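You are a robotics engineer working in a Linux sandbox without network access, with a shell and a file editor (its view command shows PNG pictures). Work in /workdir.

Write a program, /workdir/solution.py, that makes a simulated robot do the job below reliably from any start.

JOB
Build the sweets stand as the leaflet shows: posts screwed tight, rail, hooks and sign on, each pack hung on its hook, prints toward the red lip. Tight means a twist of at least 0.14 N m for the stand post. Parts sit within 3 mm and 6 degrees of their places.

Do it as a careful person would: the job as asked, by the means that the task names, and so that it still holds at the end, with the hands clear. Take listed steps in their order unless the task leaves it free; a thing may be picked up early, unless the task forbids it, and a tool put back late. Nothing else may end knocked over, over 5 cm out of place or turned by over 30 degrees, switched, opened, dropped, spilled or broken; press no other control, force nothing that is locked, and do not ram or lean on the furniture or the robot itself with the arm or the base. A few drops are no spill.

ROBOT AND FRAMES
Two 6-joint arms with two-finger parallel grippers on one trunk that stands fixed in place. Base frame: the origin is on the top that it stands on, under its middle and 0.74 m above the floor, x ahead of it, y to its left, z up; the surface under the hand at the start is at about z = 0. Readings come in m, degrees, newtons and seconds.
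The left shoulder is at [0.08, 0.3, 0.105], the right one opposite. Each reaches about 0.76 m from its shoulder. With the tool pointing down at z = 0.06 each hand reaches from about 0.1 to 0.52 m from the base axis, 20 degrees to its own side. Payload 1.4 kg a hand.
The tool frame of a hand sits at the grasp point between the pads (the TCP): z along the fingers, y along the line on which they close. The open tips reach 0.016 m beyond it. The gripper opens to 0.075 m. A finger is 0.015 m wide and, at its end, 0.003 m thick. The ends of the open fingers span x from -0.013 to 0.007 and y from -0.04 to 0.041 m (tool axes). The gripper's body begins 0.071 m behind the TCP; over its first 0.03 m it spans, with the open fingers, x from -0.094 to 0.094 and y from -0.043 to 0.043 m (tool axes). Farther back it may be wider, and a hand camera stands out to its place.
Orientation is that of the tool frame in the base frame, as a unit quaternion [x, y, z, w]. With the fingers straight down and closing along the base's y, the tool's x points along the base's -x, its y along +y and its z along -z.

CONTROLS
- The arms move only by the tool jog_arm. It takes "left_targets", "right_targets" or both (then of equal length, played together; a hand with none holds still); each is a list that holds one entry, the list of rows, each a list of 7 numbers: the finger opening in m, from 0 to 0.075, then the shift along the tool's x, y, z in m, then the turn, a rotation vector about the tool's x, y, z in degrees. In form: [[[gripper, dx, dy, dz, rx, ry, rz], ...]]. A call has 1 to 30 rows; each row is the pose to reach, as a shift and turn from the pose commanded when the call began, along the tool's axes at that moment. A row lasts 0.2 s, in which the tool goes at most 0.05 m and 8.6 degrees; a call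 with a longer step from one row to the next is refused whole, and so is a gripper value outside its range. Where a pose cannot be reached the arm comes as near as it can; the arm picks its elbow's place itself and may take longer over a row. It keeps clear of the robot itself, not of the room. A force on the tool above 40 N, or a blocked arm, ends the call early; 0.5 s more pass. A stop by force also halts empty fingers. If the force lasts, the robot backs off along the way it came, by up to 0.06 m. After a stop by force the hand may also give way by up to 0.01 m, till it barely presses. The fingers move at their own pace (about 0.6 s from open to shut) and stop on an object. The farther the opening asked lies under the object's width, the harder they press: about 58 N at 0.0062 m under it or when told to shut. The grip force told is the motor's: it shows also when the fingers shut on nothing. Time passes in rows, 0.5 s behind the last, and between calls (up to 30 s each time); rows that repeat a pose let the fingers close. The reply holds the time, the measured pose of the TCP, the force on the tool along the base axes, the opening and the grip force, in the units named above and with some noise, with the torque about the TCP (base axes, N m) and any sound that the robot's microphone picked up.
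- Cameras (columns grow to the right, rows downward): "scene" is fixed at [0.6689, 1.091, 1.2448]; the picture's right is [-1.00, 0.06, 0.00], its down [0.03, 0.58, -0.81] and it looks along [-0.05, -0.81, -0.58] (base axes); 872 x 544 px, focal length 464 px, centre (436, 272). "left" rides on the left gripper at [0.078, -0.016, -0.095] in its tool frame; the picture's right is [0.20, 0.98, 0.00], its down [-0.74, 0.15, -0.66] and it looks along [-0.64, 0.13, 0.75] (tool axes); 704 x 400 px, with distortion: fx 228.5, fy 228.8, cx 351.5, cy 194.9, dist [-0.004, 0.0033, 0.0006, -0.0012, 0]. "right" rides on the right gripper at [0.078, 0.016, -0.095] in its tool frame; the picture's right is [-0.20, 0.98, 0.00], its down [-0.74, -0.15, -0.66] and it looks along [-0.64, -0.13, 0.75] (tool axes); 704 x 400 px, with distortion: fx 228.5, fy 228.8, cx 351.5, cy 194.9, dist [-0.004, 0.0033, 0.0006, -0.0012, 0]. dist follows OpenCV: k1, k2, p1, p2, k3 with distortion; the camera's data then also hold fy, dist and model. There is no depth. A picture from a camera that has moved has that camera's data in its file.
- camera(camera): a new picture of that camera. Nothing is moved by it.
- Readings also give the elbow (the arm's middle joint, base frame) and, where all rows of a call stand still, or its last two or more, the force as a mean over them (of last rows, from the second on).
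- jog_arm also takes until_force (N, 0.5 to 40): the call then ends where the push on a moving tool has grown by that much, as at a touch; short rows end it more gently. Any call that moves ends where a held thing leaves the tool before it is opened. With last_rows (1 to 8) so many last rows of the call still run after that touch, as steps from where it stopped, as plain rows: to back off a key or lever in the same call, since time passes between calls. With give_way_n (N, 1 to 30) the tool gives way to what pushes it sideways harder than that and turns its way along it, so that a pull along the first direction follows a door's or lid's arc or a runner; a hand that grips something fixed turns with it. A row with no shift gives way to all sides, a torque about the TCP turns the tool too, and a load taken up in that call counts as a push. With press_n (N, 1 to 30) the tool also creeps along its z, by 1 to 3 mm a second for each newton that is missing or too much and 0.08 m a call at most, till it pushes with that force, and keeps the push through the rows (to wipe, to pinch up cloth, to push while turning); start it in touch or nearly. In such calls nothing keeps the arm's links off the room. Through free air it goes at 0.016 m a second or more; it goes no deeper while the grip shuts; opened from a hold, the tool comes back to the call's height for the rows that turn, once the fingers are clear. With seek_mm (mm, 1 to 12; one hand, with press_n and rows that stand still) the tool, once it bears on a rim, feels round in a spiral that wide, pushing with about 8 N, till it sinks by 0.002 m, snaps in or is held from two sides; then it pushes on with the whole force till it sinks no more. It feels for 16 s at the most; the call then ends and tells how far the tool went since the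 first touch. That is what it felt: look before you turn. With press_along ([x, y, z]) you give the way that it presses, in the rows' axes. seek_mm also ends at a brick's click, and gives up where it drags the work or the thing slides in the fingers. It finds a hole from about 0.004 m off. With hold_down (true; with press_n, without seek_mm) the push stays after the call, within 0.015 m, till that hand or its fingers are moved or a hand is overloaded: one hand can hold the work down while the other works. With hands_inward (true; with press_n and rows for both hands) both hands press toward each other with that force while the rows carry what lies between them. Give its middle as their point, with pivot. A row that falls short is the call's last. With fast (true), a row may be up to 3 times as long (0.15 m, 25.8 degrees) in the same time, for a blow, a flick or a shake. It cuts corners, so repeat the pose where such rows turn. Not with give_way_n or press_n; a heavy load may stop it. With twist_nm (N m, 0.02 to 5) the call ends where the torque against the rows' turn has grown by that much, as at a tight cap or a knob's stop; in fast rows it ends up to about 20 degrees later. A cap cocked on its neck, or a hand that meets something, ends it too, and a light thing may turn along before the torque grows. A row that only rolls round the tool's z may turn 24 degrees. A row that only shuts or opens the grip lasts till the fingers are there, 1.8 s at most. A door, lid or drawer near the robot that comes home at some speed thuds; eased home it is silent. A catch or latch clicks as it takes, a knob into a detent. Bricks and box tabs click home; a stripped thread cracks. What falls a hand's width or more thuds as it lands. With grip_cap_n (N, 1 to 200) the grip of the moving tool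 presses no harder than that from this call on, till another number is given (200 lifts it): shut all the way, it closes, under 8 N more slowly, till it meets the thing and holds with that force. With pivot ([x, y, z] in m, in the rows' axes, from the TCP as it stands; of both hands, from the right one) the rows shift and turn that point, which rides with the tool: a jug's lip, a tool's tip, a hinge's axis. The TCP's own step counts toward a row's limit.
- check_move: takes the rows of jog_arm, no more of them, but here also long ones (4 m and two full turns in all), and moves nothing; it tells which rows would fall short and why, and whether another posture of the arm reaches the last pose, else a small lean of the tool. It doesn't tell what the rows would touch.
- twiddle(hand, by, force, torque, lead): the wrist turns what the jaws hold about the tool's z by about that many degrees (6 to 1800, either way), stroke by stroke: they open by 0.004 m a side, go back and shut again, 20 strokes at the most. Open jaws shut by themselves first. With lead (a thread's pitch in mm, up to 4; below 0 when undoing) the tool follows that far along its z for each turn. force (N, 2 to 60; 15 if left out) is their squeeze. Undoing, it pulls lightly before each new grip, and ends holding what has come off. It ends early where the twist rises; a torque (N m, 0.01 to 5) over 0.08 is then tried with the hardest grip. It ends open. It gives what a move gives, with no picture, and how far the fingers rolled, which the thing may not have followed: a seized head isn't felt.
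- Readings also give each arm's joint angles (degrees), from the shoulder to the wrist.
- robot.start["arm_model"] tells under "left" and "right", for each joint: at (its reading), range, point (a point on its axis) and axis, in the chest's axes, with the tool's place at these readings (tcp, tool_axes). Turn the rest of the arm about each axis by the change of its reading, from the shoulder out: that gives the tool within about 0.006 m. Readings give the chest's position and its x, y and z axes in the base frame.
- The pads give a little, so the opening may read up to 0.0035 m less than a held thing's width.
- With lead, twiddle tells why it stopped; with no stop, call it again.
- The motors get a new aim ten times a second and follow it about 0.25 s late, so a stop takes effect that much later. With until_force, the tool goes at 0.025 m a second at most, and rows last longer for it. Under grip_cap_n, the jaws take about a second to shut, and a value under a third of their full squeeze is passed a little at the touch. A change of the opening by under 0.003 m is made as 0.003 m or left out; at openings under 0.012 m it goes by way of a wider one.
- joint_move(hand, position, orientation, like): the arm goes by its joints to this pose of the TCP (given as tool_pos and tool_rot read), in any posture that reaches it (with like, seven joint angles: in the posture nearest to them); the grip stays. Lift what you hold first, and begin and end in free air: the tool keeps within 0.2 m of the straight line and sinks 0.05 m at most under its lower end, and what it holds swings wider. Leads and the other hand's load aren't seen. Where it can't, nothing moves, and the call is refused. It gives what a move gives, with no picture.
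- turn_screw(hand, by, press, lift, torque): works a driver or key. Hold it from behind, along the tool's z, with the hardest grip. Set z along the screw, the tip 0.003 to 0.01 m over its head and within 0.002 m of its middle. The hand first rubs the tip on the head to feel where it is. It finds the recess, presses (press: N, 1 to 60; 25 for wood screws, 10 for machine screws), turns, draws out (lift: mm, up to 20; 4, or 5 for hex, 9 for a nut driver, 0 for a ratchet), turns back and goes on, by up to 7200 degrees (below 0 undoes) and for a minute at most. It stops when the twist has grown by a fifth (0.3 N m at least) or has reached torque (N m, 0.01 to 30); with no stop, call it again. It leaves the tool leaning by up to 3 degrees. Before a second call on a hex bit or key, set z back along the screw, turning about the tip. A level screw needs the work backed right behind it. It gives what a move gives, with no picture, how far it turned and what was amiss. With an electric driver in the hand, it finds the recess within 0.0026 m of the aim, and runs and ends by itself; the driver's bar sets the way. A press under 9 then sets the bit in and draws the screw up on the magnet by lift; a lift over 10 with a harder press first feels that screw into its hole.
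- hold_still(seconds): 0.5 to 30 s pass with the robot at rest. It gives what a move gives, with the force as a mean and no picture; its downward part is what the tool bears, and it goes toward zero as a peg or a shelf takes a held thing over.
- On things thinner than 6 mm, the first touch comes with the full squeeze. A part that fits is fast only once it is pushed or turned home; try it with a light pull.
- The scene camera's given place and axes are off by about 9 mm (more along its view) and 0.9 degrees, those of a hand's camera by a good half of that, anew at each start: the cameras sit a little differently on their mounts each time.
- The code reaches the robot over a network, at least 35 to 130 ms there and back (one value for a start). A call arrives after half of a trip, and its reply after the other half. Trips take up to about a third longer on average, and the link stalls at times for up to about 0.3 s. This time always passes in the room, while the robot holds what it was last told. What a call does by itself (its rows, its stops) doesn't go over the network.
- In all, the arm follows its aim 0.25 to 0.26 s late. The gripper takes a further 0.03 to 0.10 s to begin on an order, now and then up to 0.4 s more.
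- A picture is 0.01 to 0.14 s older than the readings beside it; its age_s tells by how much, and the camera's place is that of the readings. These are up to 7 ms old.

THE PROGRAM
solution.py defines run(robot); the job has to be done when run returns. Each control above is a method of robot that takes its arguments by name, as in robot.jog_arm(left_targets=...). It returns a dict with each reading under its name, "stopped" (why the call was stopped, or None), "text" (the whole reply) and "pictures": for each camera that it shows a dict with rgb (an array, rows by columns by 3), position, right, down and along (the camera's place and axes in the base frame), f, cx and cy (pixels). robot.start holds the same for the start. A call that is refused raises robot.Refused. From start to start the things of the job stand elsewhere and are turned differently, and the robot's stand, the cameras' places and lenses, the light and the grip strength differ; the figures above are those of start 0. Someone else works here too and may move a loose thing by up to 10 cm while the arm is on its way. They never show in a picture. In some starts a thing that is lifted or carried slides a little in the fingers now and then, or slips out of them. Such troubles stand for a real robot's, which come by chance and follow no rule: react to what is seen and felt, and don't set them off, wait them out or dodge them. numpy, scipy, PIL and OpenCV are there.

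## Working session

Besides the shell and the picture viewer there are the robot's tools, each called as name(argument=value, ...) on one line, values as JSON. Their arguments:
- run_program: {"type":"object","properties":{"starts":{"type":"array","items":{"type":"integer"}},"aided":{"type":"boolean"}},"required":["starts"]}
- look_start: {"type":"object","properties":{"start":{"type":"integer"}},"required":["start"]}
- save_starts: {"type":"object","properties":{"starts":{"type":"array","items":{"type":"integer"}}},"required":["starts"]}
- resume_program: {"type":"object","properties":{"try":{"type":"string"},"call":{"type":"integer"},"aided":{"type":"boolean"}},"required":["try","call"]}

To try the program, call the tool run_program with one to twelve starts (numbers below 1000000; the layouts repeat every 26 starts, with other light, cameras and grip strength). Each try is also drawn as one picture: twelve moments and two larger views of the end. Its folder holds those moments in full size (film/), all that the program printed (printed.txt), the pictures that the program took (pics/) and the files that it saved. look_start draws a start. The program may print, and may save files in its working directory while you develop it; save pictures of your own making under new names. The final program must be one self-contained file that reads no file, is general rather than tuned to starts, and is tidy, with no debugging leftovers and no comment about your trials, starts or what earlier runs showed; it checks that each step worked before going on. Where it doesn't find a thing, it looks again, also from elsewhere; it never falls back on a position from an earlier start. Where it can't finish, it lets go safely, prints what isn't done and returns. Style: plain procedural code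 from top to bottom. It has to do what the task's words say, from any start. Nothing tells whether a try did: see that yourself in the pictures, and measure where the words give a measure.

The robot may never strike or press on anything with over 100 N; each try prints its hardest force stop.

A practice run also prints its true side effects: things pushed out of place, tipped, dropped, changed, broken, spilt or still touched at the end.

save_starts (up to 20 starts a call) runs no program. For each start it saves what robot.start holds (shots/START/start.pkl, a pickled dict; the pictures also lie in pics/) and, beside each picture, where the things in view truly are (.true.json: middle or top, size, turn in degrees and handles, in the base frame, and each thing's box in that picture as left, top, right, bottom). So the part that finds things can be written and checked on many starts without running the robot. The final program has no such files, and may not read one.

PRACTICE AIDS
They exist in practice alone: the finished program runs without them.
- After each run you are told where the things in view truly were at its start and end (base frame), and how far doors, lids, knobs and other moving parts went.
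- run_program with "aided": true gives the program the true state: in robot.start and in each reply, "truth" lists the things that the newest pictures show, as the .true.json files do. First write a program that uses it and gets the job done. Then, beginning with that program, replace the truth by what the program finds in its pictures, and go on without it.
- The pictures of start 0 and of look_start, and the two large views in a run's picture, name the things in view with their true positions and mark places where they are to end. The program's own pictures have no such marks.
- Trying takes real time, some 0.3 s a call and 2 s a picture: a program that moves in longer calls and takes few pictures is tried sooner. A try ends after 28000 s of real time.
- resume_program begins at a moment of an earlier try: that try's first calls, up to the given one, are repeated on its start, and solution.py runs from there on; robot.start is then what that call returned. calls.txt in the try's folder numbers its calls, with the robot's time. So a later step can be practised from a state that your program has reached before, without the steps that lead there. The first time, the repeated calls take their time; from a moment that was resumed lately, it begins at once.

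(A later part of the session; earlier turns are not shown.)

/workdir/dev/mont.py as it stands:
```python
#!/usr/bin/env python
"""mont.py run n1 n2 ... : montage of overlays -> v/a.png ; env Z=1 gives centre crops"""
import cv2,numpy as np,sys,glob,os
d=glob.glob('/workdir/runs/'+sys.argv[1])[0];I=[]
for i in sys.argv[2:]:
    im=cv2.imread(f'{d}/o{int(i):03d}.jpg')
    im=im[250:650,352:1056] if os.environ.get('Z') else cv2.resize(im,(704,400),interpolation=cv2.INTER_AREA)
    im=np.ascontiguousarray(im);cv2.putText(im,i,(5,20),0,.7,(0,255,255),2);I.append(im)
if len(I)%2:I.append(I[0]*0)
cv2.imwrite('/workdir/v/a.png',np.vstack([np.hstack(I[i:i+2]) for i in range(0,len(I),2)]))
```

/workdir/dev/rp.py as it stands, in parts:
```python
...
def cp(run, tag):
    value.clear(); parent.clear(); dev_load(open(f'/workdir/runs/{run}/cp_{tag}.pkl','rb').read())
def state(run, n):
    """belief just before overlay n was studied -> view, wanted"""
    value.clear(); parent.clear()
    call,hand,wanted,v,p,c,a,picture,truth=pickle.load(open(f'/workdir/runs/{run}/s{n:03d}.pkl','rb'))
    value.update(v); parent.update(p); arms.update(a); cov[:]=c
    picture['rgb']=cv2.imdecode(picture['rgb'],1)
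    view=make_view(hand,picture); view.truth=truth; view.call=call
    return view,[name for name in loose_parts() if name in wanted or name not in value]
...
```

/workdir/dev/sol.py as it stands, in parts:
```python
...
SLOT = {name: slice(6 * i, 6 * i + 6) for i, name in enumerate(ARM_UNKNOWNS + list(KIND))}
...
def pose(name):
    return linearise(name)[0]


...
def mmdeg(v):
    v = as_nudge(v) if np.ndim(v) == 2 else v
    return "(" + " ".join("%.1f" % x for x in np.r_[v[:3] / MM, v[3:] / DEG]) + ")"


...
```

run_program(starts=[17,18,19,20,21,22,23,24,25,26,27,28], aided=true)

```text
start 17: the program ran to its end; ended at 797 s after 530 calls; force stops 0; side effects: none; picture: runs/040_start17/film.png
truly, at the start (base frame, m): hook rail middle [0.325, -0.034, 0.016], turned 89.0 degrees; header sign middle [0.4, -0.034, 0.037], turned 91.0 degrees; display hook middle [0.362, 0.211, 0.028], turned 90.0 degrees; haw flakes pack middle [0.27, -0.279, 0.056], turned 94.0 degrees; display hook middle [0.362, 0.266, 0.028], turned 90.0 degrees; mint drops pack middle [0.355, -0.369, 0.056], turned 87.0 degrees; ginger candy pack middle [0.27, -0.369, 0.056], turned 92.0 degrees; display hook middle [0.277, 0.266, 0.028], turned 90.0 degrees; plum candy pack middle [0.355, -0.279, 0.056], turned 85.0 degrees; stand post middle [0.17, -0.279, 0.072], turned 90.0 degrees; stand post middle [0.17, 0.211, 0.072], turned 90.0 degrees; hook block middle [0.293, 0.238, 0.017], turned 90.0 degrees; spice box middle [0.355, 0.517, 0.035], turned 87.0 degrees; sesame paste jar middle [0.235, 0.52, 0.033], turned 94.0 degrees; sweets stand board middle [0.285, -0.034, 0.004], turned 90.0 degrees; stand foot middle [0.225, -0.034, 0.019], turned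 90.0 degrees
truly, at the end (base frame, m): hook rail middle [0.197, -0.034, 0.122], turned 90.0 degrees; header sign middle [0.197, -0.035, 0.159], turned 90.0 degrees; display hook middle [0.225, 0.082, 0.13], turned 90.0 degrees; haw flakes pack middle [0.236, -0.152, 0.101], turned 89.0 degrees; display hook middle [0.225, -0.074, 0.13], turned 90.0 degrees; mint drops pack middle [0.236, -0.074, 0.101], turned 90.0 degrees; display hook middle [0.225, 0.005, 0.13], turned 90.0 degrees; ginger candy pack middle [0.236, 0.005, 0.102], turned 90.0 degrees; display hook middle [0.225, -0.151, 0.13], turned 90.0 degrees; plum candy pack middle [0.237, 0.082, 0.102], turned 90.0 degrees; stand post middle [0.198, 0.13, 0.082], turned 84.0 degrees; hook block middle [0.292, 0.238, 0.017], turned 90.0 degrees; spice box middle [0.355, 0.517, 0.035], turned 87.0 degrees; sesame paste jar middle [0.235, 0.52, 0.033], turned 94.0 degrees; sweets stand board middle [0.285, -0.035, 0.004], turned 90.0 degrees; stand foot middle [0.224, -0.035, 0.019], turned 90.0 degrees

start 18: the program ran to its end; ended at 884 s after 578 calls; force stops 0; side effects: none; picture: runs/040_start18/film.png
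truly, at the start (base frame, m): hook rail middle [0.325, -0.034, 0.016], turned 89.0 degrees; header sign middle [0.4, -0.034, 0.037], turned 91.0 degrees; display hook middle [0.362, 0.211, 0.028], turned 90.0 degrees; haw flakes pack middle [0.27, -0.279, 0.056], turned 94.0 degrees; display hook middle [0.362, 0.266, 0.028], turned 90.0 degrees; mint drops pack middle [0.355, -0.369, 0.056], turned 87.0 degrees; ginger candy pack middle [0.27, -0.369, 0.056], turned 92.0 degrees; display hook middle [0.277, 0.266, 0.028], turned 90.0 degrees; plum candy pack middle [0.355, -0.279, 0.056], turned 85.0 degrees; stand post middle [0.17, -0.279, 0.072], turned 90.0 degrees; stand post middle [0.17, 0.211, 0.072], turned 90.0 degrees; hook block middle [0.293, 0.238, 0.017], turned 90.0 degrees; spice box middle [0.355, 0.517, 0.035], turned 87.0 degrees; sesame paste jar middle [0.235, 0.52, 0.033], turned 94.0 degrees; sweets stand board middle [0.285, -0.034, 0.004], turned 90.0 degrees; stand foot middle [0.225, -0.034, 0.019], turned 90.0 degrees
truly, at the end (base frame, m): hook rail middle [0.198, -0.034, 0.122], turned 90.0 degrees; header sign middle [0.197, -0.035, 0.159], turned 90.0 degrees; display hook middle [0.226, 0.082, 0.13], turned 90.0 degrees; haw flakes pack middle [0.237, -0.152, 0.101], turned 90.0 degrees; display hook middle [0.225, -0.073, 0.13], turned 90.0 degrees; mint drops pack middle [0.237, -0.073, 0.101], turned 89.0 degrees; display hook middle [0.225, 0.005, 0.13], turned 90.0 degrees; ginger candy pack middle [0.237, 0.005, 0.102], turned 90.0 degrees; display hook middle [0.225, -0.151, 0.13], turned 90.0 degrees; plum candy pack middle [0.238, 0.082, 0.102], turned 91.0 degrees; stand post middle [0.197, -0.2, 0.082], turned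 92.0 degrees; stand post middle [0.198, 0.13, 0.082], turned 104.0 degrees; hook block middle [0.292, 0.238, 0.017], turned 90.0 degrees; spice box middle [0.355, 0.517, 0.035], turned 87.0 degrees; sesame paste jar middle [0.235, 0.52, 0.033], turned 94.0 degrees; sweets stand board middle [0.285, -0.035, 0.004], turned 90.0 degrees

start 19: the program ran to its end; ended at 812 s after 544 calls; force stops 0; side effects: none; picture: runs/040_start19/film.png
truly, at the start (base frame, m): hook rail middle [0.325, -0.034, 0.016], turned 89.0 degrees; header sign middle [0.4, -0.034, 0.037], turned 91.0 degrees; display hook middle [0.362, 0.211, 0.028], turned 90.0 degrees; haw flakes pack middle [0.27, -0.279, 0.056], turned 94.0 degrees; display hook middle [0.362, 0.266, 0.028], turned 90.0 degrees; mint drops pack middle [0.355, -0.369, 0.056], turned 87.0 degrees; display hook middle [0.277, 0.211, 0.028], turned 90.0 degrees; ginger candy pack middle [0.27, -0.369, 0.056], turned 92.0 degrees; display hook middle [0.277, 0.266, 0.028], turned 90.0 degrees; plum candy pack middle [0.355, -0.279, 0.056], turned 85.0 degrees; stand post middle [0.17, -0.279, 0.072], turned 92.0 degrees; stand post middle [0.17, 0.211, 0.072], turned 90.0 degrees; hook block middle [0.293, 0.238, 0.017], turned 90.0 degrees; spice box middle [0.355, 0.517, 0.035], turned 87.0 degrees; sesame paste jar middle [0.235, 0.52, 0.033], turned 94.0 degrees; sweets stand board middle [0.285, -0.034, 0.004], turned 90.0 degrees
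truly, at the end (base frame, m): hook rail middle [0.198, -0.035, 0.122], turned 90.0 degrees; header sign middle [0.197, -0.035, 0.159], turned 90.0 degrees; display hook middle [0.226, 0.082, 0.13], turned 90.0 degrees; haw flakes pack middle [0.238, -0.152, 0.101], turned 90.0 degrees; display hook middle [0.226, -0.074, 0.13], turned 90.0 degrees; display hook middle [0.226, 0.004, 0.13], turned 90.0 degrees; ginger candy pack middle [0.238, 0.004, 0.102], turned 90.0 degrees; display hook middle [0.226, -0.152, 0.13], turned 90.0 degrees; plum candy pack middle [0.237, 0.082, 0.101], turned 90.0 degrees; stand post middle [0.198, -0.2, 0.082], turned 84.0 degrees; stand post middle [0.198, 0.13, 0.082], turned 93.0 degrees; hook block middle [0.292, 0.238, 0.017], turned 90.0 degrees; spice box middle [0.355, 0.517, 0.035], turned 87.0 degrees; sesame paste jar middle [0.235, 0.52, 0.033], turned 94.0 degrees; sweets stand board middle [0.285, -0.035, 0.004], turned 90.0 degrees; stand foot middle [0.224, -0.035, 0.019], turned 90.0 degrees

start 20: the program ran to its end; ended at 882 s after 555 calls; force stops 0; side effects: none; picture: runs/040_start20/film.png
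truly, at the start (base frame, m): hook rail middle [0.325, -0.034, 0.016], turned 89.0 degrees; header sign middle [0.4, -0.034, 0.037], turned 91.0 degrees; display hook middle [0.362, 0.211, 0.028], turned 90.0 degrees; haw flakes pack middle [0.27, -0.279, 0.056], turned 94.0 degrees; display hook middle [0.362, 0.266, 0.028], turned 90.0 degrees; mint drops pack middle [0.355, -0.369, 0.056], turned 87.0 degrees; ginger candy pack middle [0.27, -0.369, 0.056], turned 92.0 degrees; plum candy pack middle [0.355, -0.279, 0.056], turned 85.0 degrees; stand post middle [0.17, -0.279, 0.072], turned 90.0 degrees; stand post middle [0.17, 0.211, 0.072], turned 90.0 degrees; hook block middle [0.293, 0.238, 0.017], turned 90.0 degrees; spice box middle [0.355, 0.517, 0.035], turned 87.0 degrees; sesame paste jar middle [0.235, 0.52, 0.033], turned 94.0 degrees; sweets stand board middle [0.285, -0.034, 0.004], turned 90.0 degrees; stand foot middle [0.225, -0.034, 0.019], turned 90.0 degrees; tea box middle [0.365, 0.62, 0.038], turned 96.0 degrees
truly, at the end (base frame, m): hook rail middle [0.198, -0.035, 0.122], turned 90.0 degrees; header sign middle [0.197, -0.034, 0.159], turned 90.0 degrees; display hook middle [0.226, 0.082, 0.13], turned 90.0 degrees; haw flakes pack middle [0.238, -0.152, 0.101], turned 89.0 degrees; display hook middle [0.226, -0.075, 0.13], turned 90.0 degrees; mint drops pack middle [0.237, -0.075, 0.101], turned 91.0 degrees; display hook middle [0.226, 0.004, 0.13], turned 90.0 degrees; ginger candy pack middle [0.236, 0.004, 0.102], turned 90.0 degrees; display hook middle [0.226, -0.152, 0.13], turned 90.0 degrees; plum candy pack middle [0.238, 0.082, 0.102], turned 91.0 degrees; stand post middle [0.198, -0.2, 0.082], turned 114.0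 degrees; stand post middle [0.197, 0.13, 0.082], turned 109.0 degrees; hook block middle [0.291, 0.238, 0.017], turned 90.0 degrees; spice box middle [0.355, 0.517, 0.035], turned 87.0 degrees; sesame paste jar middle [0.235, 0.52, 0.033], turned 94.0 degrees; sweets stand board middle [0.285, -0.035, 0.004], turned 90.0 degrees
solution.py:1232: RuntimeWarning: invalid value encountered in arccos
  dlog("FETCH", name, hand, mmdeg(grasp), "pitch %.0f" % (np.arccos(-grasp[2, 2]) / DEG))  # DEV

start 21: the program ran to its end; ended at 800 s after 542 calls; force stops 0; side effects: none; picture: runs/040_start21/film.png
truly, at the start (base frame, m): hook rail middle [0.325, -0.034, 0.016], turned 89.0 degrees; header sign middle [0.4, -0.034, 0.037], turned 91.0 degrees; display hook middle [0.362, 0.211, 0.028], turned 90.0 degrees; haw flakes pack middle [0.27, -0.279, 0.056], turned 94.0 degrees; display hook middle [0.362, 0.266, 0.028], turned 90.0 degrees; mint drops pack middle [0.355, -0.369, 0.056], turned 87.0 degrees; display hook middle [0.277, 0.211, 0.028], turned 90.0 degrees; ginger candy pack middle [0.27, -0.369, 0.056], turned 92.0 degrees; display hook middle [0.277, 0.266, 0.028], turned 90.0 degrees; plum candy pack middle [0.355, -0.279, 0.056], turned 85.0 degrees; stand post middle [0.17, -0.279, 0.072], turned 90.0 degrees; stand post middle [0.17, 0.211, 0.072], turned 90.0 degrees; hook block middle [0.293, 0.238, 0.017], turned 90.0 degrees; spice box middle [0.355, 0.517, 0.035], turned 87.0 degrees; sesame paste jar middle [0.235, 0.52, 0.033], turned 94.0 degrees; sweets stand board middle [0.285, -0.034, 0.004], turned 90.0 degrees
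truly, at the end (base frame, m): hook rail middle [0.198, -0.035, 0.122], turned 90.0 degrees; header sign middle [0.197, -0.036, 0.159], turned 90.0 degrees; display hook middle [0.226, 0.082, 0.13], turned 90.0 degrees; haw flakes pack middle [0.236, -0.152, 0.101], turned 90.0 degrees; display hook middle [0.226, -0.075, 0.13], turned 90.0 degrees; mint drops pack middle [0.237, -0.075, 0.102], turned 91.0 degrees; display hook middle [0.226, 0.004, 0.13], turned 90.0 degrees; ginger candy pack middle [0.238, 0.004, 0.102], turned 91.0 degrees; display hook middle [0.226, -0.152, 0.13], turned 90.0 degrees; stand post middle [0.198, -0.2, 0.082], turned 91.0 degrees; stand post middle [0.198, 0.13, 0.082], turned 77.0 degrees; hook block middle [0.292, 0.238, 0.017], turned 90.0 degrees; spice box middle [0.355, 0.517, 0.035], turned 87.0 degrees; sesame paste jar middle [0.235, 0.52, 0.033], turned 94.0 degrees; sweets stand board middle [0.285, -0.035, 0.004], turned 90.0 degrees; stand foot middle [0.224, -0.035, 0.019], turned 90.0 degrees

start 22: the program ran to its end; ended at 663 s after 398 calls; force stops 0; side effects: none; picture: runs/040_start22/film.png
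truly, at the start (base frame, m): hook rail middle [0.325, -0.034, 0.016], turned 89.0 degrees; header sign middle [0.4, -0.034, 0.037], turned 91.0 degrees; display hook middle [0.362, 0.211, 0.028], turned 90.0 degrees; haw flakes pack middle [0.27, -0.279, 0.056], turned 94.0 degrees; display hook middle [0.362, 0.266, 0.028], turned 90.0 degrees; mint drops pack middle [0.355, -0.369, 0.056], turned 87.0 degrees; display hook middle [0.277, 0.211, 0.028], turned 90.0 degrees; ginger candy pack middle [0.27, -0.369, 0.056], turned 92.0 degrees; display hook middle [0.277, 0.266, 0.028], turned 90.0 degrees; plum candy pack middle [0.355, -0.279, 0.056], turned 85.0 degrees; stand post middle [0.17, -0.279, 0.072], turned 90.0 degrees; stand post middle [0.17, 0.211, 0.072], turned 90.0 degrees; hook block middle [0.293, 0.238, 0.017], turned 90.0 degrees; spice box middle [0.355, 0.517, 0.035], turned 87.0 degrees; sesame paste jar middle [0.235, 0.52, 0.033], turned 94.0 degrees; sweets stand board middle [0.285, -0.034, 0.004], turned 90.0 degrees
truly, at the end (base frame, m): hook rail middle [0.198, -0.034, 0.122], turned 90.0 degrees; header sign middle [0.399, -0.035, 0.037], turned 91.0 degrees; display hook middle [0.225, 0.083, 0.132], turned 90.0 degrees; haw flakes pack middle [0.27, -0.28, 0.056], turned 94.0 degrees; mint drops pack middle [0.355, -0.37, 0.056], turned 87.0 degrees; ginger candy pack middle [0.27, -0.37, 0.056], turned 92.0 degrees; plum candy pack middle [0.355, -0.28, 0.056], turned 85.0 degrees; stand post middle [0.198, 0.13, 0.082], turned 92.0 degrees; hook block middle [0.292, 0.238, 0.017], turned 90.0 degrees; spice box middle [0.355, 0.517, 0.035], turned 87.0 degrees; sesame paste jar middle [0.235, 0.52, 0.033], turned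 94.0 degrees; sweets stand board middle [0.285, -0.035, 0.004], turned 90.0 degrees; stand foot middle [0.224, -0.035, 0.019], turned 90.0 degrees; tea box middle [0.365, 0.62, 0.038], turned 96.0 degrees; chilli paste jar middle [0.245, 0.62, 0.037], turned 86.0 degrees; bag tray middle [0.145, -0.625, 0.022], turned 90.0 degrees
Trying again: the sign is not where the hand reached for it
Trying again: no hand can bring the sign to its place
Trying again: no hand can bring the sign to its place
Trying again: no hand can bring the sign to its place
Trying again: no hand can bring the sign to its place
Not done: the sign, the purple pack, the yellow pack, the green pack, the red pack

start 23: the program ran to its end; ended at 893 s after 589 calls; force stops 0; side effects: none; picture: runs/040_start23/film.png
truly, at the start (base frame, m): hook rail middle [0.325, -0.034, 0.016], turned 89.0 degrees; header sign middle [0.4, -0.034, 0.037], turned 91.0 degrees; display hook middle [0.362, 0.211, 0.028], turned 90.0 degrees; haw flakes pack middle [0.27, -0.279, 0.056], turned 94.0 degrees; display hook middle [0.362, 0.266, 0.028], turned 90.0 degrees; mint drops pack middle [0.355, -0.369, 0.056], turned 87.0 degrees; display hook middle [0.277, 0.211, 0.028], turned 90.0 degrees; ginger candy pack middle [0.27, -0.369, 0.056], turned 92.0 degrees; display hook middle [0.277, 0.266, 0.028], turned 90.0 degrees; plum candy pack middle [0.355, -0.279, 0.056], turned 85.0 degrees; stand post middle [0.17, -0.279, 0.072], turned 90.0 degrees; stand post middle [0.17, 0.211, 0.072], turned 90.0 degrees; hook block middle [0.293, 0.238, 0.017], turned 90.0 degrees; spice box middle [0.355, 0.517, 0.035], turned 87.0 degrees; sesame paste jar middle [0.235,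 0.52, 0.033], turned 94.0 degrees; sweets stand board middle [0.285, -0.034, 0.004], turned 90.0 degrees
truly, at the end (base frame, m): hook rail middle [0.198, -0.036, 0.122], turned 90.0 degrees; header sign middle [0.197, -0.036, 0.159], turned 90.0 degrees; display hook middle [0.226, 0.082, 0.13], turned 90.0 degrees; haw flakes pack middle [0.238, -0.153, 0.101], turned 90.0 degrees; display hook middle [0.226, -0.075, 0.13], turned 90.0 degrees; mint drops pack middle [0.237, -0.075, 0.101], turned 91.0 degrees; display hook middle [0.226, 0.003, 0.13], turned 90.0 degrees; ginger candy pack middle [0.237, 0.003, 0.102], turned 90.0 degrees; display hook middle [0.227, -0.153, 0.13], turned 90.0 degrees; plum candy pack middle [0.237, 0.082, 0.102], turned 90.0 degrees; stand post middle [0.198, -0.2, 0.082], turned 112.0 degrees; stand post middle [0.197, 0.13, 0.082], turned 94.0 degrees; hook block middle [0.292, 0.237, 0.017], turned 90.0 degrees; spice box middle [0.355, 0.517, 0.035], turned 87.0 degrees; sweets stand board middle [0.285, -0.035, 0.004], turned 90.0 degrees; stand foot middle [0.224, -0.035, 0.019], turned 90.0 degrees
Trying again: the hook 3 did not go into its hole
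Trying again: the rod did not go through the purple pack

start 24: the program ran to its end; ended at 881 s after 559 calls; force stops 0; side effects: none; picture: runs/040_start24/film.png
truly, at the start (base frame, m): hook rail middle [0.325, -0.034, 0.016], turned 89.0 degrees; header sign middle [0.4, -0.034, 0.037], turned 91.0 degrees; display hook middle [0.362, 0.211, 0.028], turned 90.0 degrees; haw flakes pack middle [0.27, -0.279, 0.056], turned 94.0 degrees; display hook middle [0.362, 0.266, 0.028], turned 90.0 degrees; mint drops pack middle [0.355, -0.369, 0.056], turned 87.0 degrees; display hook middle [0.277, 0.211, 0.028], turned 90.0 degrees; ginger candy pack middle [0.27, -0.369, 0.056], turned 92.0 degrees; display hook middle [0.277, 0.266, 0.028], turned 90.0 degrees; plum candy pack middle [0.355, -0.279, 0.056], turned 85.0 degrees; stand post middle [0.17, -0.279, 0.072], turned 90.0 degrees; stand post middle [0.17, 0.211, 0.072], turned 90.0 degrees; hook block middle [0.293, 0.238, 0.017], turned 90.0 degrees; spice box middle [0.355, 0.517, 0.035], turned 87.0 degrees; sesame paste jar middle [0.235, 0.52, 0.033], turned 94.0 degrees; sweets stand board middle [0.285, -0.034, 0.004], turned 90.0 degrees
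truly, at the end (base frame, m): hook rail middle [0.198, -0.036, 0.122], turned 90.0 degrees; header sign middle [0.197, -0.035, 0.159], turned 90.0 degrees; display hook middle [0.226, 0.081, 0.13], turned 90.0 degrees; haw flakes pack middle [0.237, -0.153, 0.101], turned 90.0 degrees; display hook middle [0.226, -0.075, 0.13], turned 90.0 degrees; display hook middle [0.226, 0.003, 0.13], turned 90.0 degrees; ginger candy pack middle [0.238, 0.004, 0.102], turned 90.0 degrees; display hook middle [0.226, -0.152, 0.13], turned 90.0 degrees; plum candy pack middle [0.238, 0.081, 0.102], turned 90.0 degrees; stand post middle [0.198, -0.2, 0.082], turned 87.0 degrees; stand post middle [0.197, 0.13, 0.082], turned 99.0 degrees; hook block middle [0.291, 0.238, 0.017], turned 90.0 degrees; spice box middle [0.355, 0.517, 0.035], turned 87.0 degrees; sesame paste jar middle [0.235, 0.52, 0.033], turned 94.0 degrees; sweets stand board middle [0.285, -0.035, 0.004], turned 90.0 degrees; stand foot middle [0.224, -0.035, 0.019], turned 90.0 degrees
Trying again: the hook 1 did not go into its hole

start 25: the program ran to its end; ended at 860 s after 579 calls; force stops 0; side effects: none; picture: runs/040_start25/film.png
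truly, at the start (base frame, m): hook rail middle [0.325, -0.034, 0.016], turned 89.0 degrees; header sign middle [0.4, -0.034, 0.037], turned 91.0 degrees; display hook middle [0.362, 0.211, 0.028], turned 90.0 degrees; haw flakes pack middle [0.27, -0.279, 0.056], turned 94.0 degrees; display hook middle [0.362, 0.266, 0.028], turned 90.0 degrees; mint drops pack middle [0.355, -0.369, 0.056], turned 87.0 degrees; ginger candy pack middle [0.27, -0.369, 0.056], turned 92.0 degrees; plum candy pack middle [0.355, -0.279, 0.056], turned 85.0 degrees; stand post middle [0.17, -0.279, 0.072], turned 90.0 degrees; hook block middle [0.293, 0.238, 0.017], turned 90.0 degrees; spice box middle [0.355, 0.517, 0.035], turned 87.0 degrees; sesame paste jar middle [0.235, 0.52, 0.033], turned 94.0 degrees; sweets stand board middle [0.285, -0.034, 0.004], turned 90.0 degrees; stand foot middle [0.225, -0.034, 0.019], turned 90.0 degrees; tea box middle [0.365, 0.62, 0.038], turned 96.0 degrees; chilli paste jar middle [0.245, 0.62, 0.037], turned 86.0 degrees
truly, at the end (base frame, m): hook rail middle [0.198, -0.035, 0.122], turned 90.0 degrees; header sign middle [0.197, -0.034, 0.159], turned 90.0 degrees; display hook middle [0.226, 0.082, 0.13], turned 90.0 degrees; haw flakes pack middle [0.239, -0.153, 0.101], turned 90.0 degrees; display hook middle [0.226, -0.074, 0.13], turned 90.0 degrees; mint drops pack middle [0.237, -0.074, 0.101], turned 89.0 degrees; display hook middle [0.226, 0.004, 0.13], turned 90.0 degrees; ginger candy pack middle [0.238, 0.003, 0.101], turned 90.0 degrees; display hook middle [0.226, -0.152, 0.13], turned 90.0 degrees; plum candy pack middle [0.238, 0.082, 0.102], turned 90.0 degrees; stand post middle [0.198, -0.2, 0.082], turned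 97.0 degrees; stand post middle [0.198, 0.13, 0.082], turned 98.0 degrees; hook block middle [0.291, 0.238, 0.017], turned 90.0 degrees; spice box middle [0.355, 0.517, 0.035], turned 87.0 degrees; sesame paste jar middle [0.235, 0.52, 0.033], turned 94.0 degrees; sweets stand board middle [0.285, -0.035, 0.004], turned 90.0 degrees

start 26: the program ran to its end; ended at 891 s after 564 calls; force stops 0; side effects: none; picture: runs/040_start26/film.png
truly, at the start (base frame, m): hook rail middle [0.325, -0.034, 0.016], turned 89.0 degrees; header sign middle [0.4, -0.034, 0.037], turned 91.0 degrees; display hook middle [0.362, 0.211, 0.028], turned 90.0 degrees; haw flakes pack middle [0.27, -0.279, 0.056], turned 94.0 degrees; display hook middle [0.362, 0.266, 0.028], turned 90.0 degrees; mint drops pack middle [0.355, -0.369, 0.056], turned 87.0 degrees; ginger candy pack middle [0.27, -0.369, 0.056], turned 92.0 degrees; plum candy pack middle [0.355, -0.279, 0.056], turned 85.0 degrees; stand post middle [0.17, -0.279, 0.072], turned 91.0 degrees; stand post middle [0.17, 0.211, 0.072], turned 90.0 degrees; hook block middle [0.293, 0.238, 0.017], turned 90.0 degrees; spice box middle [0.355, 0.517, 0.035], turned 87.0 degrees; sesame paste jar middle [0.235, 0.52, 0.033], turned 94.0 degrees; sweets stand board middle [0.285, -0.034, 0.004], turned 90.0 degrees; stand foot middle [0.225, -0.034, 0.019], turned 90.0 degrees; tea box middle [0.365, 0.62, 0.038], turned 96.0 degrees
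truly, at the end (base frame, m): hook rail middle [0.198, -0.035, 0.122], turned 90.0 degrees; header sign middle [0.197, -0.035, 0.159], turned 90.0 degrees; haw flakes pack middle [0.27, -0.279, 0.056], turned 94.0 degrees; mint drops pack middle [0.355, -0.369, 0.056], turned 87.0 degrees; ginger candy pack middle [0.27, -0.369, 0.056], turned 92.0 degrees; display hook middle [0.225, -0.153, 0.132], turned 88.0 degrees; plum candy pack middle [0.425, -0.3, 0.018], turned 63.0 degrees; stand post middle [0.198, -0.2, 0.082], turned 86.0 degrees; stand post middle [0.198, 0.13, 0.082], turned 93.0 degrees; hook block middle [0.292, 0.238, 0.017], turned 90.0 degrees; spice box middle [0.355, 0.517, 0.035], turned 87.0 degrees; sesame paste jar middle [0.235, 0.52, 0.033], turned 94.0 degrees; sweets stand board middle [0.285, -0.034, 0.004], turned 90.0 degrees; stand foot middle [0.224, -0.035, 0.019], turned 90.0 degrees; tea box middle [0.365, 0.62, 0.038], turned 96.0 degrees; chilli paste jar middle [0.245, 0.62, 0.037], turned 86.0 degrees
Trying again: the purple pack has slipped out of the fingers
Trying again: the purple pack is nowhere to be seen
Trying again: the purple pack is nowhere to be seen
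Trying again: the purple pack is nowhere to be seen
Trying again: the purple pack is nowhere to be seen
Not done: the purple pack, the yellow pack, the green pack, the red pack

start 27: the program ran to its end; ended at 883 s after 574 calls; force stops 0; side effects: none; picture: runs/040_start27/film.png
truly, at the start (base frame, m): hook rail middle [0.325, -0.034, 0.016], turned 89.0 degrees; header sign middle [0.4, -0.034, 0.037], turned 91.0 degrees; display hook middle [0.362, 0.211, 0.028], turned 90.0 degrees; haw flakes pack middle [0.27, -0.279, 0.056], turned 94.0 degrees; display hook middle [0.362, 0.266, 0.028], turned 90.0 degrees; mint drops pack middle [0.355, -0.369, 0.056], turned 87.0 degrees; display hook middle [0.277, 0.211, 0.028], turned 90.0 degrees; ginger candy pack middle [0.27, -0.369, 0.056], turned 92.0 degrees; display hook middle [0.277, 0.266, 0.028], turned 90.0 degrees; plum candy pack middle [0.355, -0.279, 0.056], turned 85.0 degrees; stand post middle [0.17, -0.279, 0.072], turned 90.0 degrees; stand post middle [0.17, 0.211, 0.072], turned 90.0 degrees; hook block middle [0.293, 0.238, 0.017], turned 90.0 degrees; spice box middle [0.355, 0.517, 0.035], turned 87.0 degrees; sesame paste jar middle [0.235, 0.52, 0.033], turned 94.0 degrees; sweets stand board middle [0.285, -0.034, 0.004], turned 90.0 degrees
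truly, at the end (base frame, m): hook rail middle [0.198, -0.035, 0.122], turned 90.0 degrees; header sign middle [0.197, -0.035, 0.159], turned 90.0 degrees; display hook middle [0.226, 0.082, 0.13], turned 90.0 degrees; haw flakes pack middle [0.238, -0.152, 0.101], turned 91.0 degrees; display hook middle [0.226, -0.074, 0.13], turned 90.0 degrees; display hook middle [0.226, 0.005, 0.13], turned 90.0 degrees; ginger candy pack middle [0.238, 0.005, 0.102], turned 90.0 degrees; display hook middle [0.226, -0.152, 0.13], turned 90.0 degrees; plum candy pack middle [0.236, 0.082, 0.101], turned 90.0 degrees; stand post middle [0.198, -0.2, 0.082], turned 90.0 degrees; stand post middle [0.198, 0.13, 0.082], turned 83.0 degrees; hook block middle [0.292, 0.237, 0.017], turned 90.0 degrees; spice box middle [0.355, 0.517, 0.035], turned 87.0 degrees; sesame paste jar middle [0.235, 0.52, 0.033], turned 94.0 degrees; sweets stand board middle [0.285, -0.035, 0.004], turned 90.0 degrees; stand foot middle [0.224, -0.035, 0.019], turned 90.0 degrees
Trying again: the hook 3 did not go into its hole

start 28: the program ran to its end; ended at 853 s after 569 calls; force stops 0; side effects: none; picture: runs/040_start28/film.png
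truly, at the start (base frame, m): hook rail middle [0.325, -0.034, 0.016], turned 89.0 degrees; header sign middle [0.4, -0.034, 0.037], turned 91.0 degrees; display hook middle [0.362, 0.211, 0.028], turned 90.0 degrees; haw flakes pack middle [0.27, -0.279, 0.056], turned 94.0 degrees; display hook middle [0.362, 0.266, 0.028], turned 90.0 degrees; mint drops pack middle [0.355, -0.369, 0.056], turned 87.0 degrees; display hook middle [0.277, 0.211, 0.028], turned 90.0 degrees; ginger candy pack middle [0.27, -0.369, 0.056], turned 92.0 degrees; display hook middle [0.277, 0.266, 0.028], turned 90.0 degrees; plum candy pack middle [0.355, -0.279, 0.056], turned 85.0 degrees; stand post middle [0.17, -0.279, 0.072], turned 89.0 degrees; stand post middle [0.17, 0.211, 0.072], turned 90.0 degrees; hook block middle [0.293, 0.238, 0.017], turned 90.0 degrees; spice box middle [0.355, 0.517, 0.035], turned 87.0 degrees; sesame paste jar middle [0.235, 0.52, 0.033], turned 94.0 degrees; sweets stand board middle [0.285, -0.034, 0.004], turned 90.0 degrees
truly, at the end (base frame, m): hook rail middle [0.198, -0.036, 0.122], turned 90.0 degrees; header sign middle [0.197, -0.036, 0.159], turned 90.0 degrees; display hook middle [0.226, 0.081, 0.13], turned 90.0 degrees; haw flakes pack middle [0.236, -0.153, 0.101], turned 90.0 degrees; display hook middle [0.226, -0.074, 0.13], turned 90.0 degrees; display hook middle [0.226, 0.003, 0.13], turned 90.0 degrees; ginger candy pack middle [0.237, 0.003, 0.102], turned 90.0 degrees; display hook middle [0.225, -0.153, 0.13], turned 90.0 degrees; plum candy pack middle [0.237, 0.081, 0.102], turned 90.0 degrees; stand post middle [0.198, -0.2, 0.082], turned 82.0 degrees; stand post middle [0.198, 0.13, 0.082], turned 77.0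 degrees; hook block middle [0.292, 0.238, 0.017], turned 90.0 degrees; spice box middle [0.355, 0.517, 0.035], turned 87.0 degrees; sesame paste jar middle [0.235, 0.52, 0.033], turned 94.0 degrees; sweets stand board middle [0.285, -0.035, 0.004], turned 90.0 degrees; stand foot middle [0.224, -0.035, 0.019], turned 90.0 degrees
```

```bash
cd /workdir
cd runs; grep -n -A14 "CHECKPOINT step7" 040_start22/log.txt | cut -c1-220; echo; grep -n -A22 "FETCH purple" 040_start26/log.txt | cut -c1-330
```

```text
277:[371] CHECKPOINT step7
278-[371] FETCH sign right (-11.7 -4.3 49.5 -116.4 116.4 20.5) pitch 20
279-[378] o85 r fot:0.63/7 po2:0.75/1 ho1:0.67/1 ho4:0.69/2 sin:0.75/0 |
280-[381] o86 r fot:0.67/2 po2:0.83/1 ho1:0.81/0 ho4:0.71/1 *sin:0.97/0 |
281-[383] TROUBLE the sign is not where the hand reached for it [('hook rail', [0.198, -0.034, 0.122], 90.0, 0), ('header si', [0.399, -0.035, 0.037], 91.0, 0), ('display h', [0.225, 0.083, 0.132], 90.0, 0), ('haw flake'
282-[383] CHECKPOINT trouble383
283-[386] TROUBLE no hand can bring the sign to its place [('hook rail', [0.198, -0.034, 0.122], 90.0, 0), ('header si', [0.399, -0.035, 0.037], 91.0, 0), ('display h', [0.225, 0.083, 0.132], 90.0, 0), ('haw flake', [0.2
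284-[386] CHECKPOINT trouble386
285-[389] TROUBLE no hand can bring the sign to its place [('hook rail', [0.198, -0.034, 0.122], 90.0, 0), ('header si', [0.399, -0.035, 0.037], 91.0, 0), ('display h', [0.225, 0.083, 0.132], 90.0, 0), ('haw flake', [0.2
286-[389] CHECKPOINT trouble389
287-[392] TROUBLE no hand can bring the sign to its place [('hook rail', [0.198, -0.034, 0.122], 90.0, 0), ('header si', [0.399, -0.035, 0.037], 91.0, 0), ('display h', [0.225, 0.083, 0.132], 90.0, 0), ('haw flake', [0.2
288-[392] CHECKPOINT trouble392
289-[395] TROUBLE no hand can bring the sign to its place [('hook rail', [0.198, -0.034, 0.122], 90.0, 0), ('header si', [0.399, -0.035, 0.037], 91.0, 0), ('display h', [0.225, 0.083, 0.132], 90.0, 0), ('haw flake', [0.2
290-[395] CHECKPOINT trouble395

307:[409] FETCH purple pack right (-0.0 14.6 88.9 -112.8 112.8 26.1) pitch 26
308-[414] o92 r fot:0.94/3 ral:1.00/1 sin:1.00/4 pur:0.85/1 red:0.68/0 po1:1.00/0 po2:1.00/1 ho1:0.88/2 ho2:0.84/0 ho3:0.85/0 ho4:0.98/1 |
309-[417] o93 r fot:0.95/2 sin:0.99/3 pur:0.93/1 gre:1.00/1 red:0.60/1 po1:1.00/1 po2:0.97/1 ho1:0.68/2 ho2:0.69/0 ho3:0.64/0 ho4:0.78/2 |
310-[419] o94 r fot:0.94/2 sin:0.94/1 pur:0.90/3 gre:0.94/4 po1:0.98/0 po2:0.97/1 ho1:0.86/1 ho2:0.61/0 ho4:0.75/0 | red:0.44/3 ho3:0.53/0
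311-[424] grasp off (0.6 0.4 0.5 -0.0 -0.1 0.1)
312-[425] jog_arm {'grip_cap_n': 20} None {'time': 663.8}
313-[425] width 0.0025
314-[427] o95 r fot:0.87/2 ral:1.00/0 sin:0.94/1 pur:0.89/1 red:0.62/1 po1:1.00/1 po2:1.00/0 ho1:0.74/1 ho2:0.68/1 ho3:0.78/1 ho4:1.00/0 |
315-[427] inhand purple pack (51.7 0.6 72.8 113.6 -112.1 -25.7) [('plum cand', [0.353, -0.279, 0.085], 85.0, 0)]
316-[428] jog_arm {} stopped in row 6 (right hand): the held thing left the tool; the commanded pose is now the measured one {'time': 670.0, 'heard': 'thud', 'stopped in row 6 (right hand)': 'the held thing left the tool; the commanded pose is now the measured one'}
317-[430] TROUBLE the purple pack has slipped out of the fingers [('hook rail', [0.198, -0.035, 0.122], 90.0, 0), ('header si', [0.197, -0.035, 0.159], 90.0, 0), ('display h', [0.226, 0.082, 0.132], 90.0, 0), ('haw flake', [0.27, -0.279, 0.056], 94.0, 0), ('display h', [0.226, -0.075, 0.132], 90.0, 0), ('mint drop', [0.355, -0.3
318-[430] CHECKPOINT trouble430
319-[434] o96 r fot:1.00/4 ral:0.98/0 sin:0.97/4 po2:0.83/1 ho1:0.82/1 ho2:1.00/1 ho3:0.85/0 ho4:1.00/0 |
320-[436] o97 r fot:1.00/2 ral:1.00/0 sin:0.88/0 red:0.75/0 po1:1.00/0 ho1:0.94/0 ho4:0.89/0 |
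321-[439] o98 r fot:1.00/2 ral:0.76/1 sin:0.82/5 yel:0.84/0 gre:0.77/1 red:0.94/0 po1:0.96/1 po2:0.98/0 ho1:1.00/0 ho2:0.87/0 ho3:0.96/0 ho4:1.00/0 |
322-[442] o99 r fot:1.00/2 ral:0.98/0 sin:0.98/1 red:1.00/0 po1:0.93/0 po2:0.87/0 ho1:0.98/0 ho2:1.00/0 ho3:0.95/0 ho4:0.91/0 |
323-[444] o100 r fot:0.89/6 ral:0.93/0 sin:1.00/2 yel:0.87/2 gre:0.87/2 red:0.98/0 po1:1.00/1 ho1:0.96/0 ho4:1.00/0 |
324-[446] o101 r fot:0.97/5 ral:0.88/2 sin:0.70/0 yel:0.92/0 gre:0.85/0 red:0.64/0 ho1:1.00/1 ho4:0.66/2 |
325-[449] o102 l fot:1.00/5 ral:0.98/0 sin:1.00/4 gre:0.92/2 po2:0.93/1 ho2:1.00/0 ho3:1.00/0 ho4:0.92/0 | po1:0.45/1
326-[451] o103 l fot:1.00/2 ral:1.00/0 sin:1.00/2 yel:0.71/1 gre:0.98/2 red:0.90/0 po2:0.97/0 ho2:1.00/0 ho3:0.92/0 |
327-[454] o104 l ral:0.80/0 sin:0.81/3 yel:0.86/0 gre:1.00/0 red:0.88/0 po1:0.96/2 ho1:0.97/0 ho2:1.00/0 ho3:1.00/0 ho4:1.00/0 |
328-[456] o105 l fot:0.97/1 ral:1.00/0 sin:1.00/1 gre:0.81/0 red:0.74/2 po2:0.98/0 ho2:1.00/0 | yel:0.21/0
329-[459] o106 l fot:0.87/4 ral:1.00/0 sin:1.00/0 po2:1.00/1 |
```

```bash
cd /workdir/dev; python - <<'E'
from rp import *
for n in (85,86):
    v,l=state('040_start22',n); print(n,l,mmdeg(pose('sign')),mmdeg(np.sqrt(np.diag(cov)[SLOT['sign']])))
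cp('040_start22','trouble383'); print(mmdeg(pose('sign')))
E
./mont.py 040_start22 85 86; cp ../v/a.png ../v/b.png; python - <<'E'
import cv2,numpy as np
a=cv2.imread('/workdir/v/b.png'); print(a.shape)
I=[cv2.resize(cv2.imread(f'/workdir/runs/040_start{r}/o{n:03d}.jpg'),(704,400),interpolation=cv2.INTER_AREA) for r,n in ((22,85),(22,86),(26,96),(26,100))]
cv2.imwrite('/workdir/v/a.png',np.vstack([np.hstack(I[:2]),np.hstack(I[2:])]))
E
```

```text
85 ['sign'] (411.8 -26.2 7.9 -0.0 -0.0 2.0) (3.5 3.9 0.1 0.0 0.0 1.6)
86 ['sign'] (411.4 -26.2 7.9 0.0 -0.0 2.1) (3.5 4.0 0.1 0.0 0.0 1.6)
(385.0 56.2 8.0 0.0 0.0 -178.0)
(400, 1408, 3)
```

View /workdir/v/a.png

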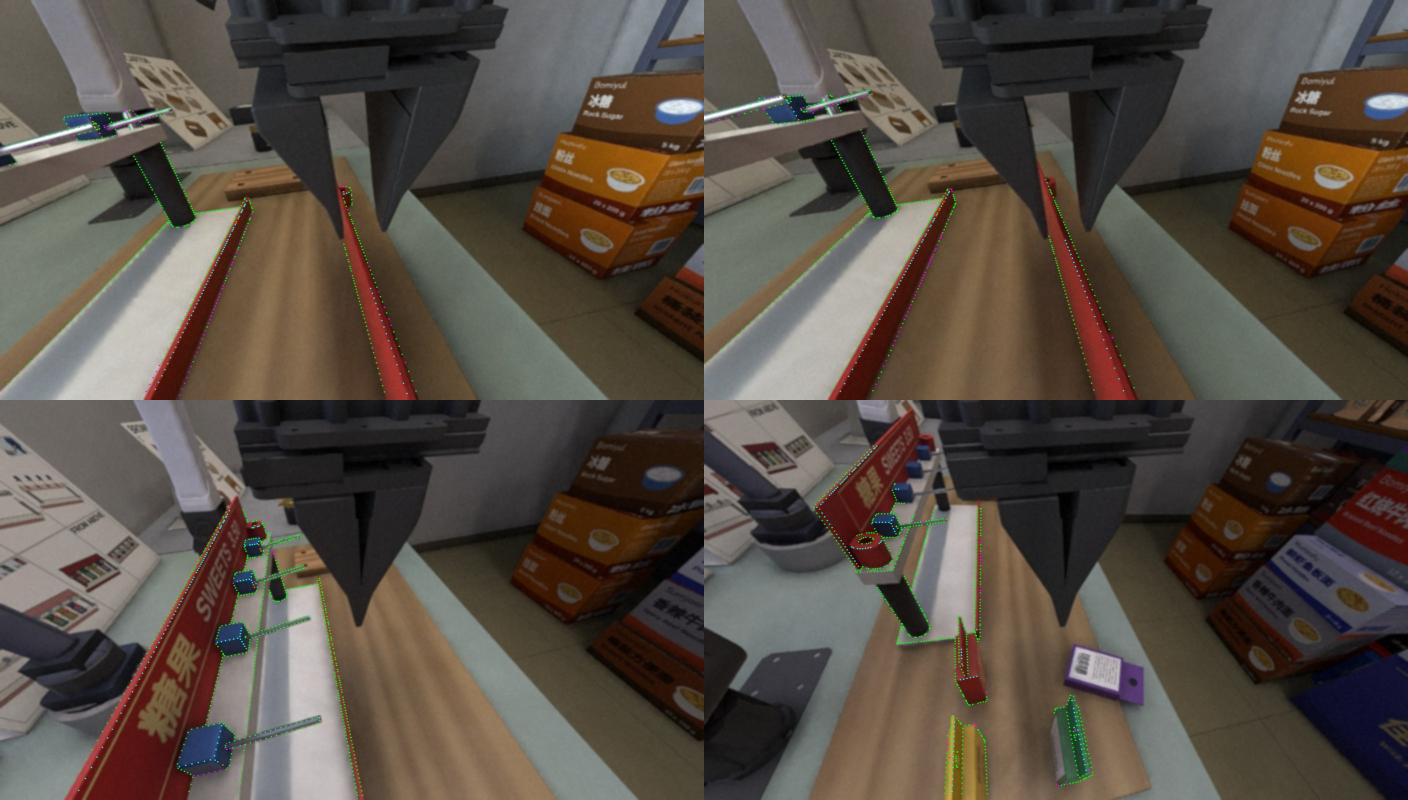

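```bash
cd /workdir/runs; for d in 03[5689]* 040*; do echo -n "$d: "; grep -h "SLID\|left the tool" $d/log.txt | sed -E 's/\(np.float64[^)]*\), np.float64[^)]*\)\)//; s/jog_arm.*/OUT/; s/ (0\.[0-9]+|1\.0) (0\.[0-9]+|1\.0) \(/ (/' | cut -c1-70 | tr '\n' ';'; echo; done; grep -h TROUBLE 040*/log.txt | cut -c1-70
```

```text
035_start4: [249] SLID hook 1  (0.4 -1.9 0.6 0.8 0.9 1.4);[280] SLID hook 2  (0.4 -2.1 -1.2 -0.1 0.7 1.5);[315] SLID hook 3  (0.1 -1.9 0.6 -0.4 1.3 1.3);[519] SLID green pack  (0.0 0.0 -0.0 0.0 -0.0 -0.0);
035_start5: [55] SLID post 1  (0.2 -0.5 -1.4 0.8 0.2 -0.1);[295] SLID hook 3  (0.3 -1.2 -1.2 -0.1 0.6 1.5);[373] SLID hook 4  (-0.1 0.8 0.1 5.2 0.6 0.0);
035_start6: [250] SLID hook 1  (0.2 -0.2 0.1 -0.5 0.4 1.3);[353] SLID hook 4  (0.4 -0.7 -1.2 0.5 0.4 0.8);[490] SLID green pack  (0.7 0.8 -1.6 -0.3 -0.3 -0.3);
035_start7: [245] SLID hook 1  (0.4 -1.3 -1.3 0.9 0.7 1.3);[285] SLID hook 2  (0.5 -2.7 -1.6 -0.2 0.4 1.2);[318] SLID hook 3  (0.0 -3.4 -1.9 -3.7 1.1 0.6);[380] OUT;[438] SLID purple pack  (0.1 3.9 -3.2 1.9 0.2 -0.1);[480] SLID yellow pack  (0.2 9.1 -4.6 6.2 -0.0 -0.1);[537] SLID yellow pack  (-0.2 -0.1 0.4 -0.0 0.0 0.0);[555] SLID green pack  (-0.6 8.9 -18.3 0.0 0.3 -0.2);
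036_start10: [127] SLID post 1  (-0.0 -0.7 -1.5 0.0 0.7 -0.2);[275] SLID hook 3  (0.4 -1.1 -1.0 -0.4 0.1 1.3);
036_start11: [498] SLID yellow pack  (0.3 0.1 -0.2 -0.1 -0.2 -0.0);
036_start12: [255] SLID hook 1  (0.0 -0.7 -0.3 0.6 -0.4 -0.3);[406] SLID purple pack  (0.0 4.4 -4.7 2.7 0.1 -0.0);[459] SLID yellow pack  (0.4 4.6 -3.3 2.8 -0.2 0.3);[513] SLID red pack  (-0.1 5.0 -3.3 3.4 0.1 0.0);
036_start13: [212] OUT;[276] SLID hook 2  (0.2 -0.6 -0.9 0.4 0.5 1.6);[382] SLID hook 4  (0.2 -0.5 -0.5 -1.1 -0.2 -0.6);[461] SLID purple pack  (0.3 1.6 -0.8 -0.2 -0.1 0.2);
036_start14: [134] SLID post 1  (0.4 -0.1 -1.2 0.1 0.6 0.2);
036_start15: 
036_start8: [231] SLID rail  (-0.1 -0.1 -4.3 -0.3 -0.1 -0.1);[393] SLID sign  (0.0 -0.1 -5.3 0.0 -0.1 -0.2);[426] SLID purple pack  (0.0 0.4 -0.5 -0.6 0.1 0.1);[512] SLID green pack  (0.3 0.3 -0.6 -0.1 -0.1 -0.0);
036_start9: [321] SLID hook 3  (0.0 -0.5 -0.3 -0.4 -0.3 -0.2);[403] SLID sign  (0.0 0.3 -3.5 0.5 -0.0 0.0);[431] OUT;[541] SLID green pack  (0.0 5.6 -3.6 3.5 -0.1 0.1);
038_start16: [250] SLID hook 3  (0.2 -1.2 -0.3 -0.5 0.8 2.0);[339] SLID hook 4  (0.0 -2.2 -1.0 -1.6 0.5 1.5);[449] SLID yellow pack  (-0.0 4.1 -2.7 3.1 0.0 -0.1);[467] SLID yellow pack  (0.7 0.3 -0.5 -0.2 -0.4 0.0);
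039_start10: 
040_start17: [43] SLID post 1  (-0.5 -1.2 -1.7 0.3 0.6 -0.2);[407] SLID purple pack  (0.4 1.0 -0.6 -0.3 -0.2 0.1);[410] SLID purple pack  (0.3 1.2 -0.9 0.1 -0.1 0.1);
040_start18: [135] SLID post 2  (0.3 0.9 -0.9 0.8 0.3 0.2);[331] SLID hook 1  (0.1 -0.8 -0.3 -2.4 0.4 1.1);[404] SLID sign  (-0.1 1.1 -8.4 1.2 0.1 0.1);[414] SLID sign  (-0.4 0.9 -1.6 1.0 0.4 0.6);
040_start19: [130] SLID post 1  (0.6 -0.7 -0.6 -0.4 0.2 -0.1);[219] SLID rail  (-0.0 -0.3 -3.3 0.1 0.0 -0.0);[285] SLID hook 2  (0.3 -0.2 -0.5 -1.1 0.2 1.3);[391] SLID sign  (0.1 -1.4 -2.5 -1.7 -0.1 0.0);
040_start20: [221] SLID rail  (0.6 1.6 1.7 0.4 0.5 -0.5);[260] SLID hook 1  (-0.4 -0.7 1.1 -0.7 1.6 1.9);[354] SLID hook 4  (-0.0 -0.4 0.1 0.0 0.5 1.0);[393] SLID sign  (0.0 2.4 -4.0 2.9 -0.0 0.4);[405] SLID sign  (-0.3 0.2 -2.0 0.2 0.5 0.1);[427] SLID purple pack  (-0.1 3.5 -3.0 1.8 0.2 0.1);
040_start21: [276] SLID hook 3  (0.0 -0.1 -0.4 0.0 0.6 1.5);[378] SLID sign  (-0.2 1.5 -2.2 1.8 0.3 0.4);[466] SLID yellow pack  (0.2 5.8 -3.5 3.9 -0.1 0.1);[522] SLID red pack  (0.1 5.7 -3.7 3.9 -0.0 -0.2);
040_start22: [128] SLID post 1  (0.9 1.0 -1.1 0.2 0.7 0.2);[214] SLID rail  (0.7 1.1 1.7 0.2 0.4 -0.2);
040_start23: [314] SLID hook 2  (-0.3 -0.6 0.3 -0.2 1.3 1.2);[397] SLID sign  (0.0 0.6 -2.1 0.1 -0.1 -0.1);[425] SLID sign  (-0.4 -1.4 -0.7 -1.7 0.5 -0.4);[506] SLID yellow pack  (0.1 -0.0 0.1 -0.4 -0.1 -0.2);
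040_start24: [44] SLID post 2  (0.5 -1.2 -1.5 0.2 -0.7 -0.2);[133] SLID post 1  (0.2 0.3 -1.4 -0.1 0.2 0.0);[269] SLID hook 1  (0.1 0.0 0.0 0.4 -0.4 -0.4);[403] SLID sign  (-0.2 1.3 -0.8 1.7 0.3 0.4);[437] SLID purple pack  (0.4 0.7 -1.1 -0.3 -0.2 -0.1);[480] SLID yellow pack  (0.7 0.4 -0.5 -0.1 -0.4 -0.0);[508] SLID green pack  (0.4 0.4 -0.7 -0.1 -0.2 -0.1);
040_start25: [47] SLID post 1  (1.6 3.1 -11.7 2.7 -1.3 -0.0);[51] SLID post 1  (-1.6 -4.4 -12.3 -2.3 0.9 -0.0);[129] SLID post 2  (0.4 0.4 -0.7 -0.1 0.7 0.1);[410] SLID sign  (-0.5 -1.2 -1.0 -1.5 0.6 -0.4);[517] SLID green pack  (-0.2 0.3 -0.6 -0.1 0.2 0.0);
040_start26: [394] SLID sign  (0.1 -0.1 -4.3 -0.1 -0.1 -0.2);[406] SLID sign  (-0.6 -0.9 -1.3 -1.1 0.7 -0.0);[428] OUT;
040_start27: [49] SLID post 1  (0.1 -0.4 -0.9 0.5 0.1 -0.2);[129] SLID post 2  (0.6 -0.5 -20.3 -0.6 0.2 0.1);[224] SLID rail  (-0.1 -0.2 -0.4 -0.3 -0.3 0.3);[293] SLID hook 3  (0.2 -0.2 -0.3 -0.1 0.4 1.0);[421] SLID sign  (-0.4 0.4 -0.6 0.5 0.5 0.2);[442] SLID purple pack  (0.2 5.4 -3.8 3.3 0.0 0.1);
040_start28: [232] SLID rail  (-0.0 0.4 -3.3 0.1 0.1 -0.1);[401] SLID sign  (0.2 0.1 -2.7 0.1 -0.3 -0.1);[474] SLID yellow pack  (0.2 4.7 -3.9 3.5 -0.1 0.0);
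[383] TROUBLE the sign is not where the hand reached for it [('hook ra
[386] TROUBLE no hand can bring the sign to its place [('hook rail', [
[389] TROUBLE no hand can bring the sign to its place [('hook rail', [
[392] TROUBLE no hand can bring the sign to its place [('hook rail', [
[395] TROUBLE no hand can bring the sign to its place [('hook rail', [
[356] TROUBLE the hook 3 did not go into its hole [('hook rail', [0.19
[461] TROUBLE the rod did not go through the purple pack [('hook rail'
[275] TROUBLE the hook 1 did not go into its hole [('hook rail', [0.19
[430] TROUBLE the purple pack has slipped out of the fingers [('hook r
[465] TROUBLE the purple pack is nowhere to be seen [('hook rail', [0.
[499] TROUBLE the purple pack is nowhere to be seen [('hook rail', [0.
[532] TROUBLE the purple pack is nowhere to be seen [('hook rail', [0.
[564] TROUBLE the purple pack is nowhere to be seen [('hook rail', [0.
[309] TROUBLE the hook 3 did not go into its hole [('hook rail', [0.19
```

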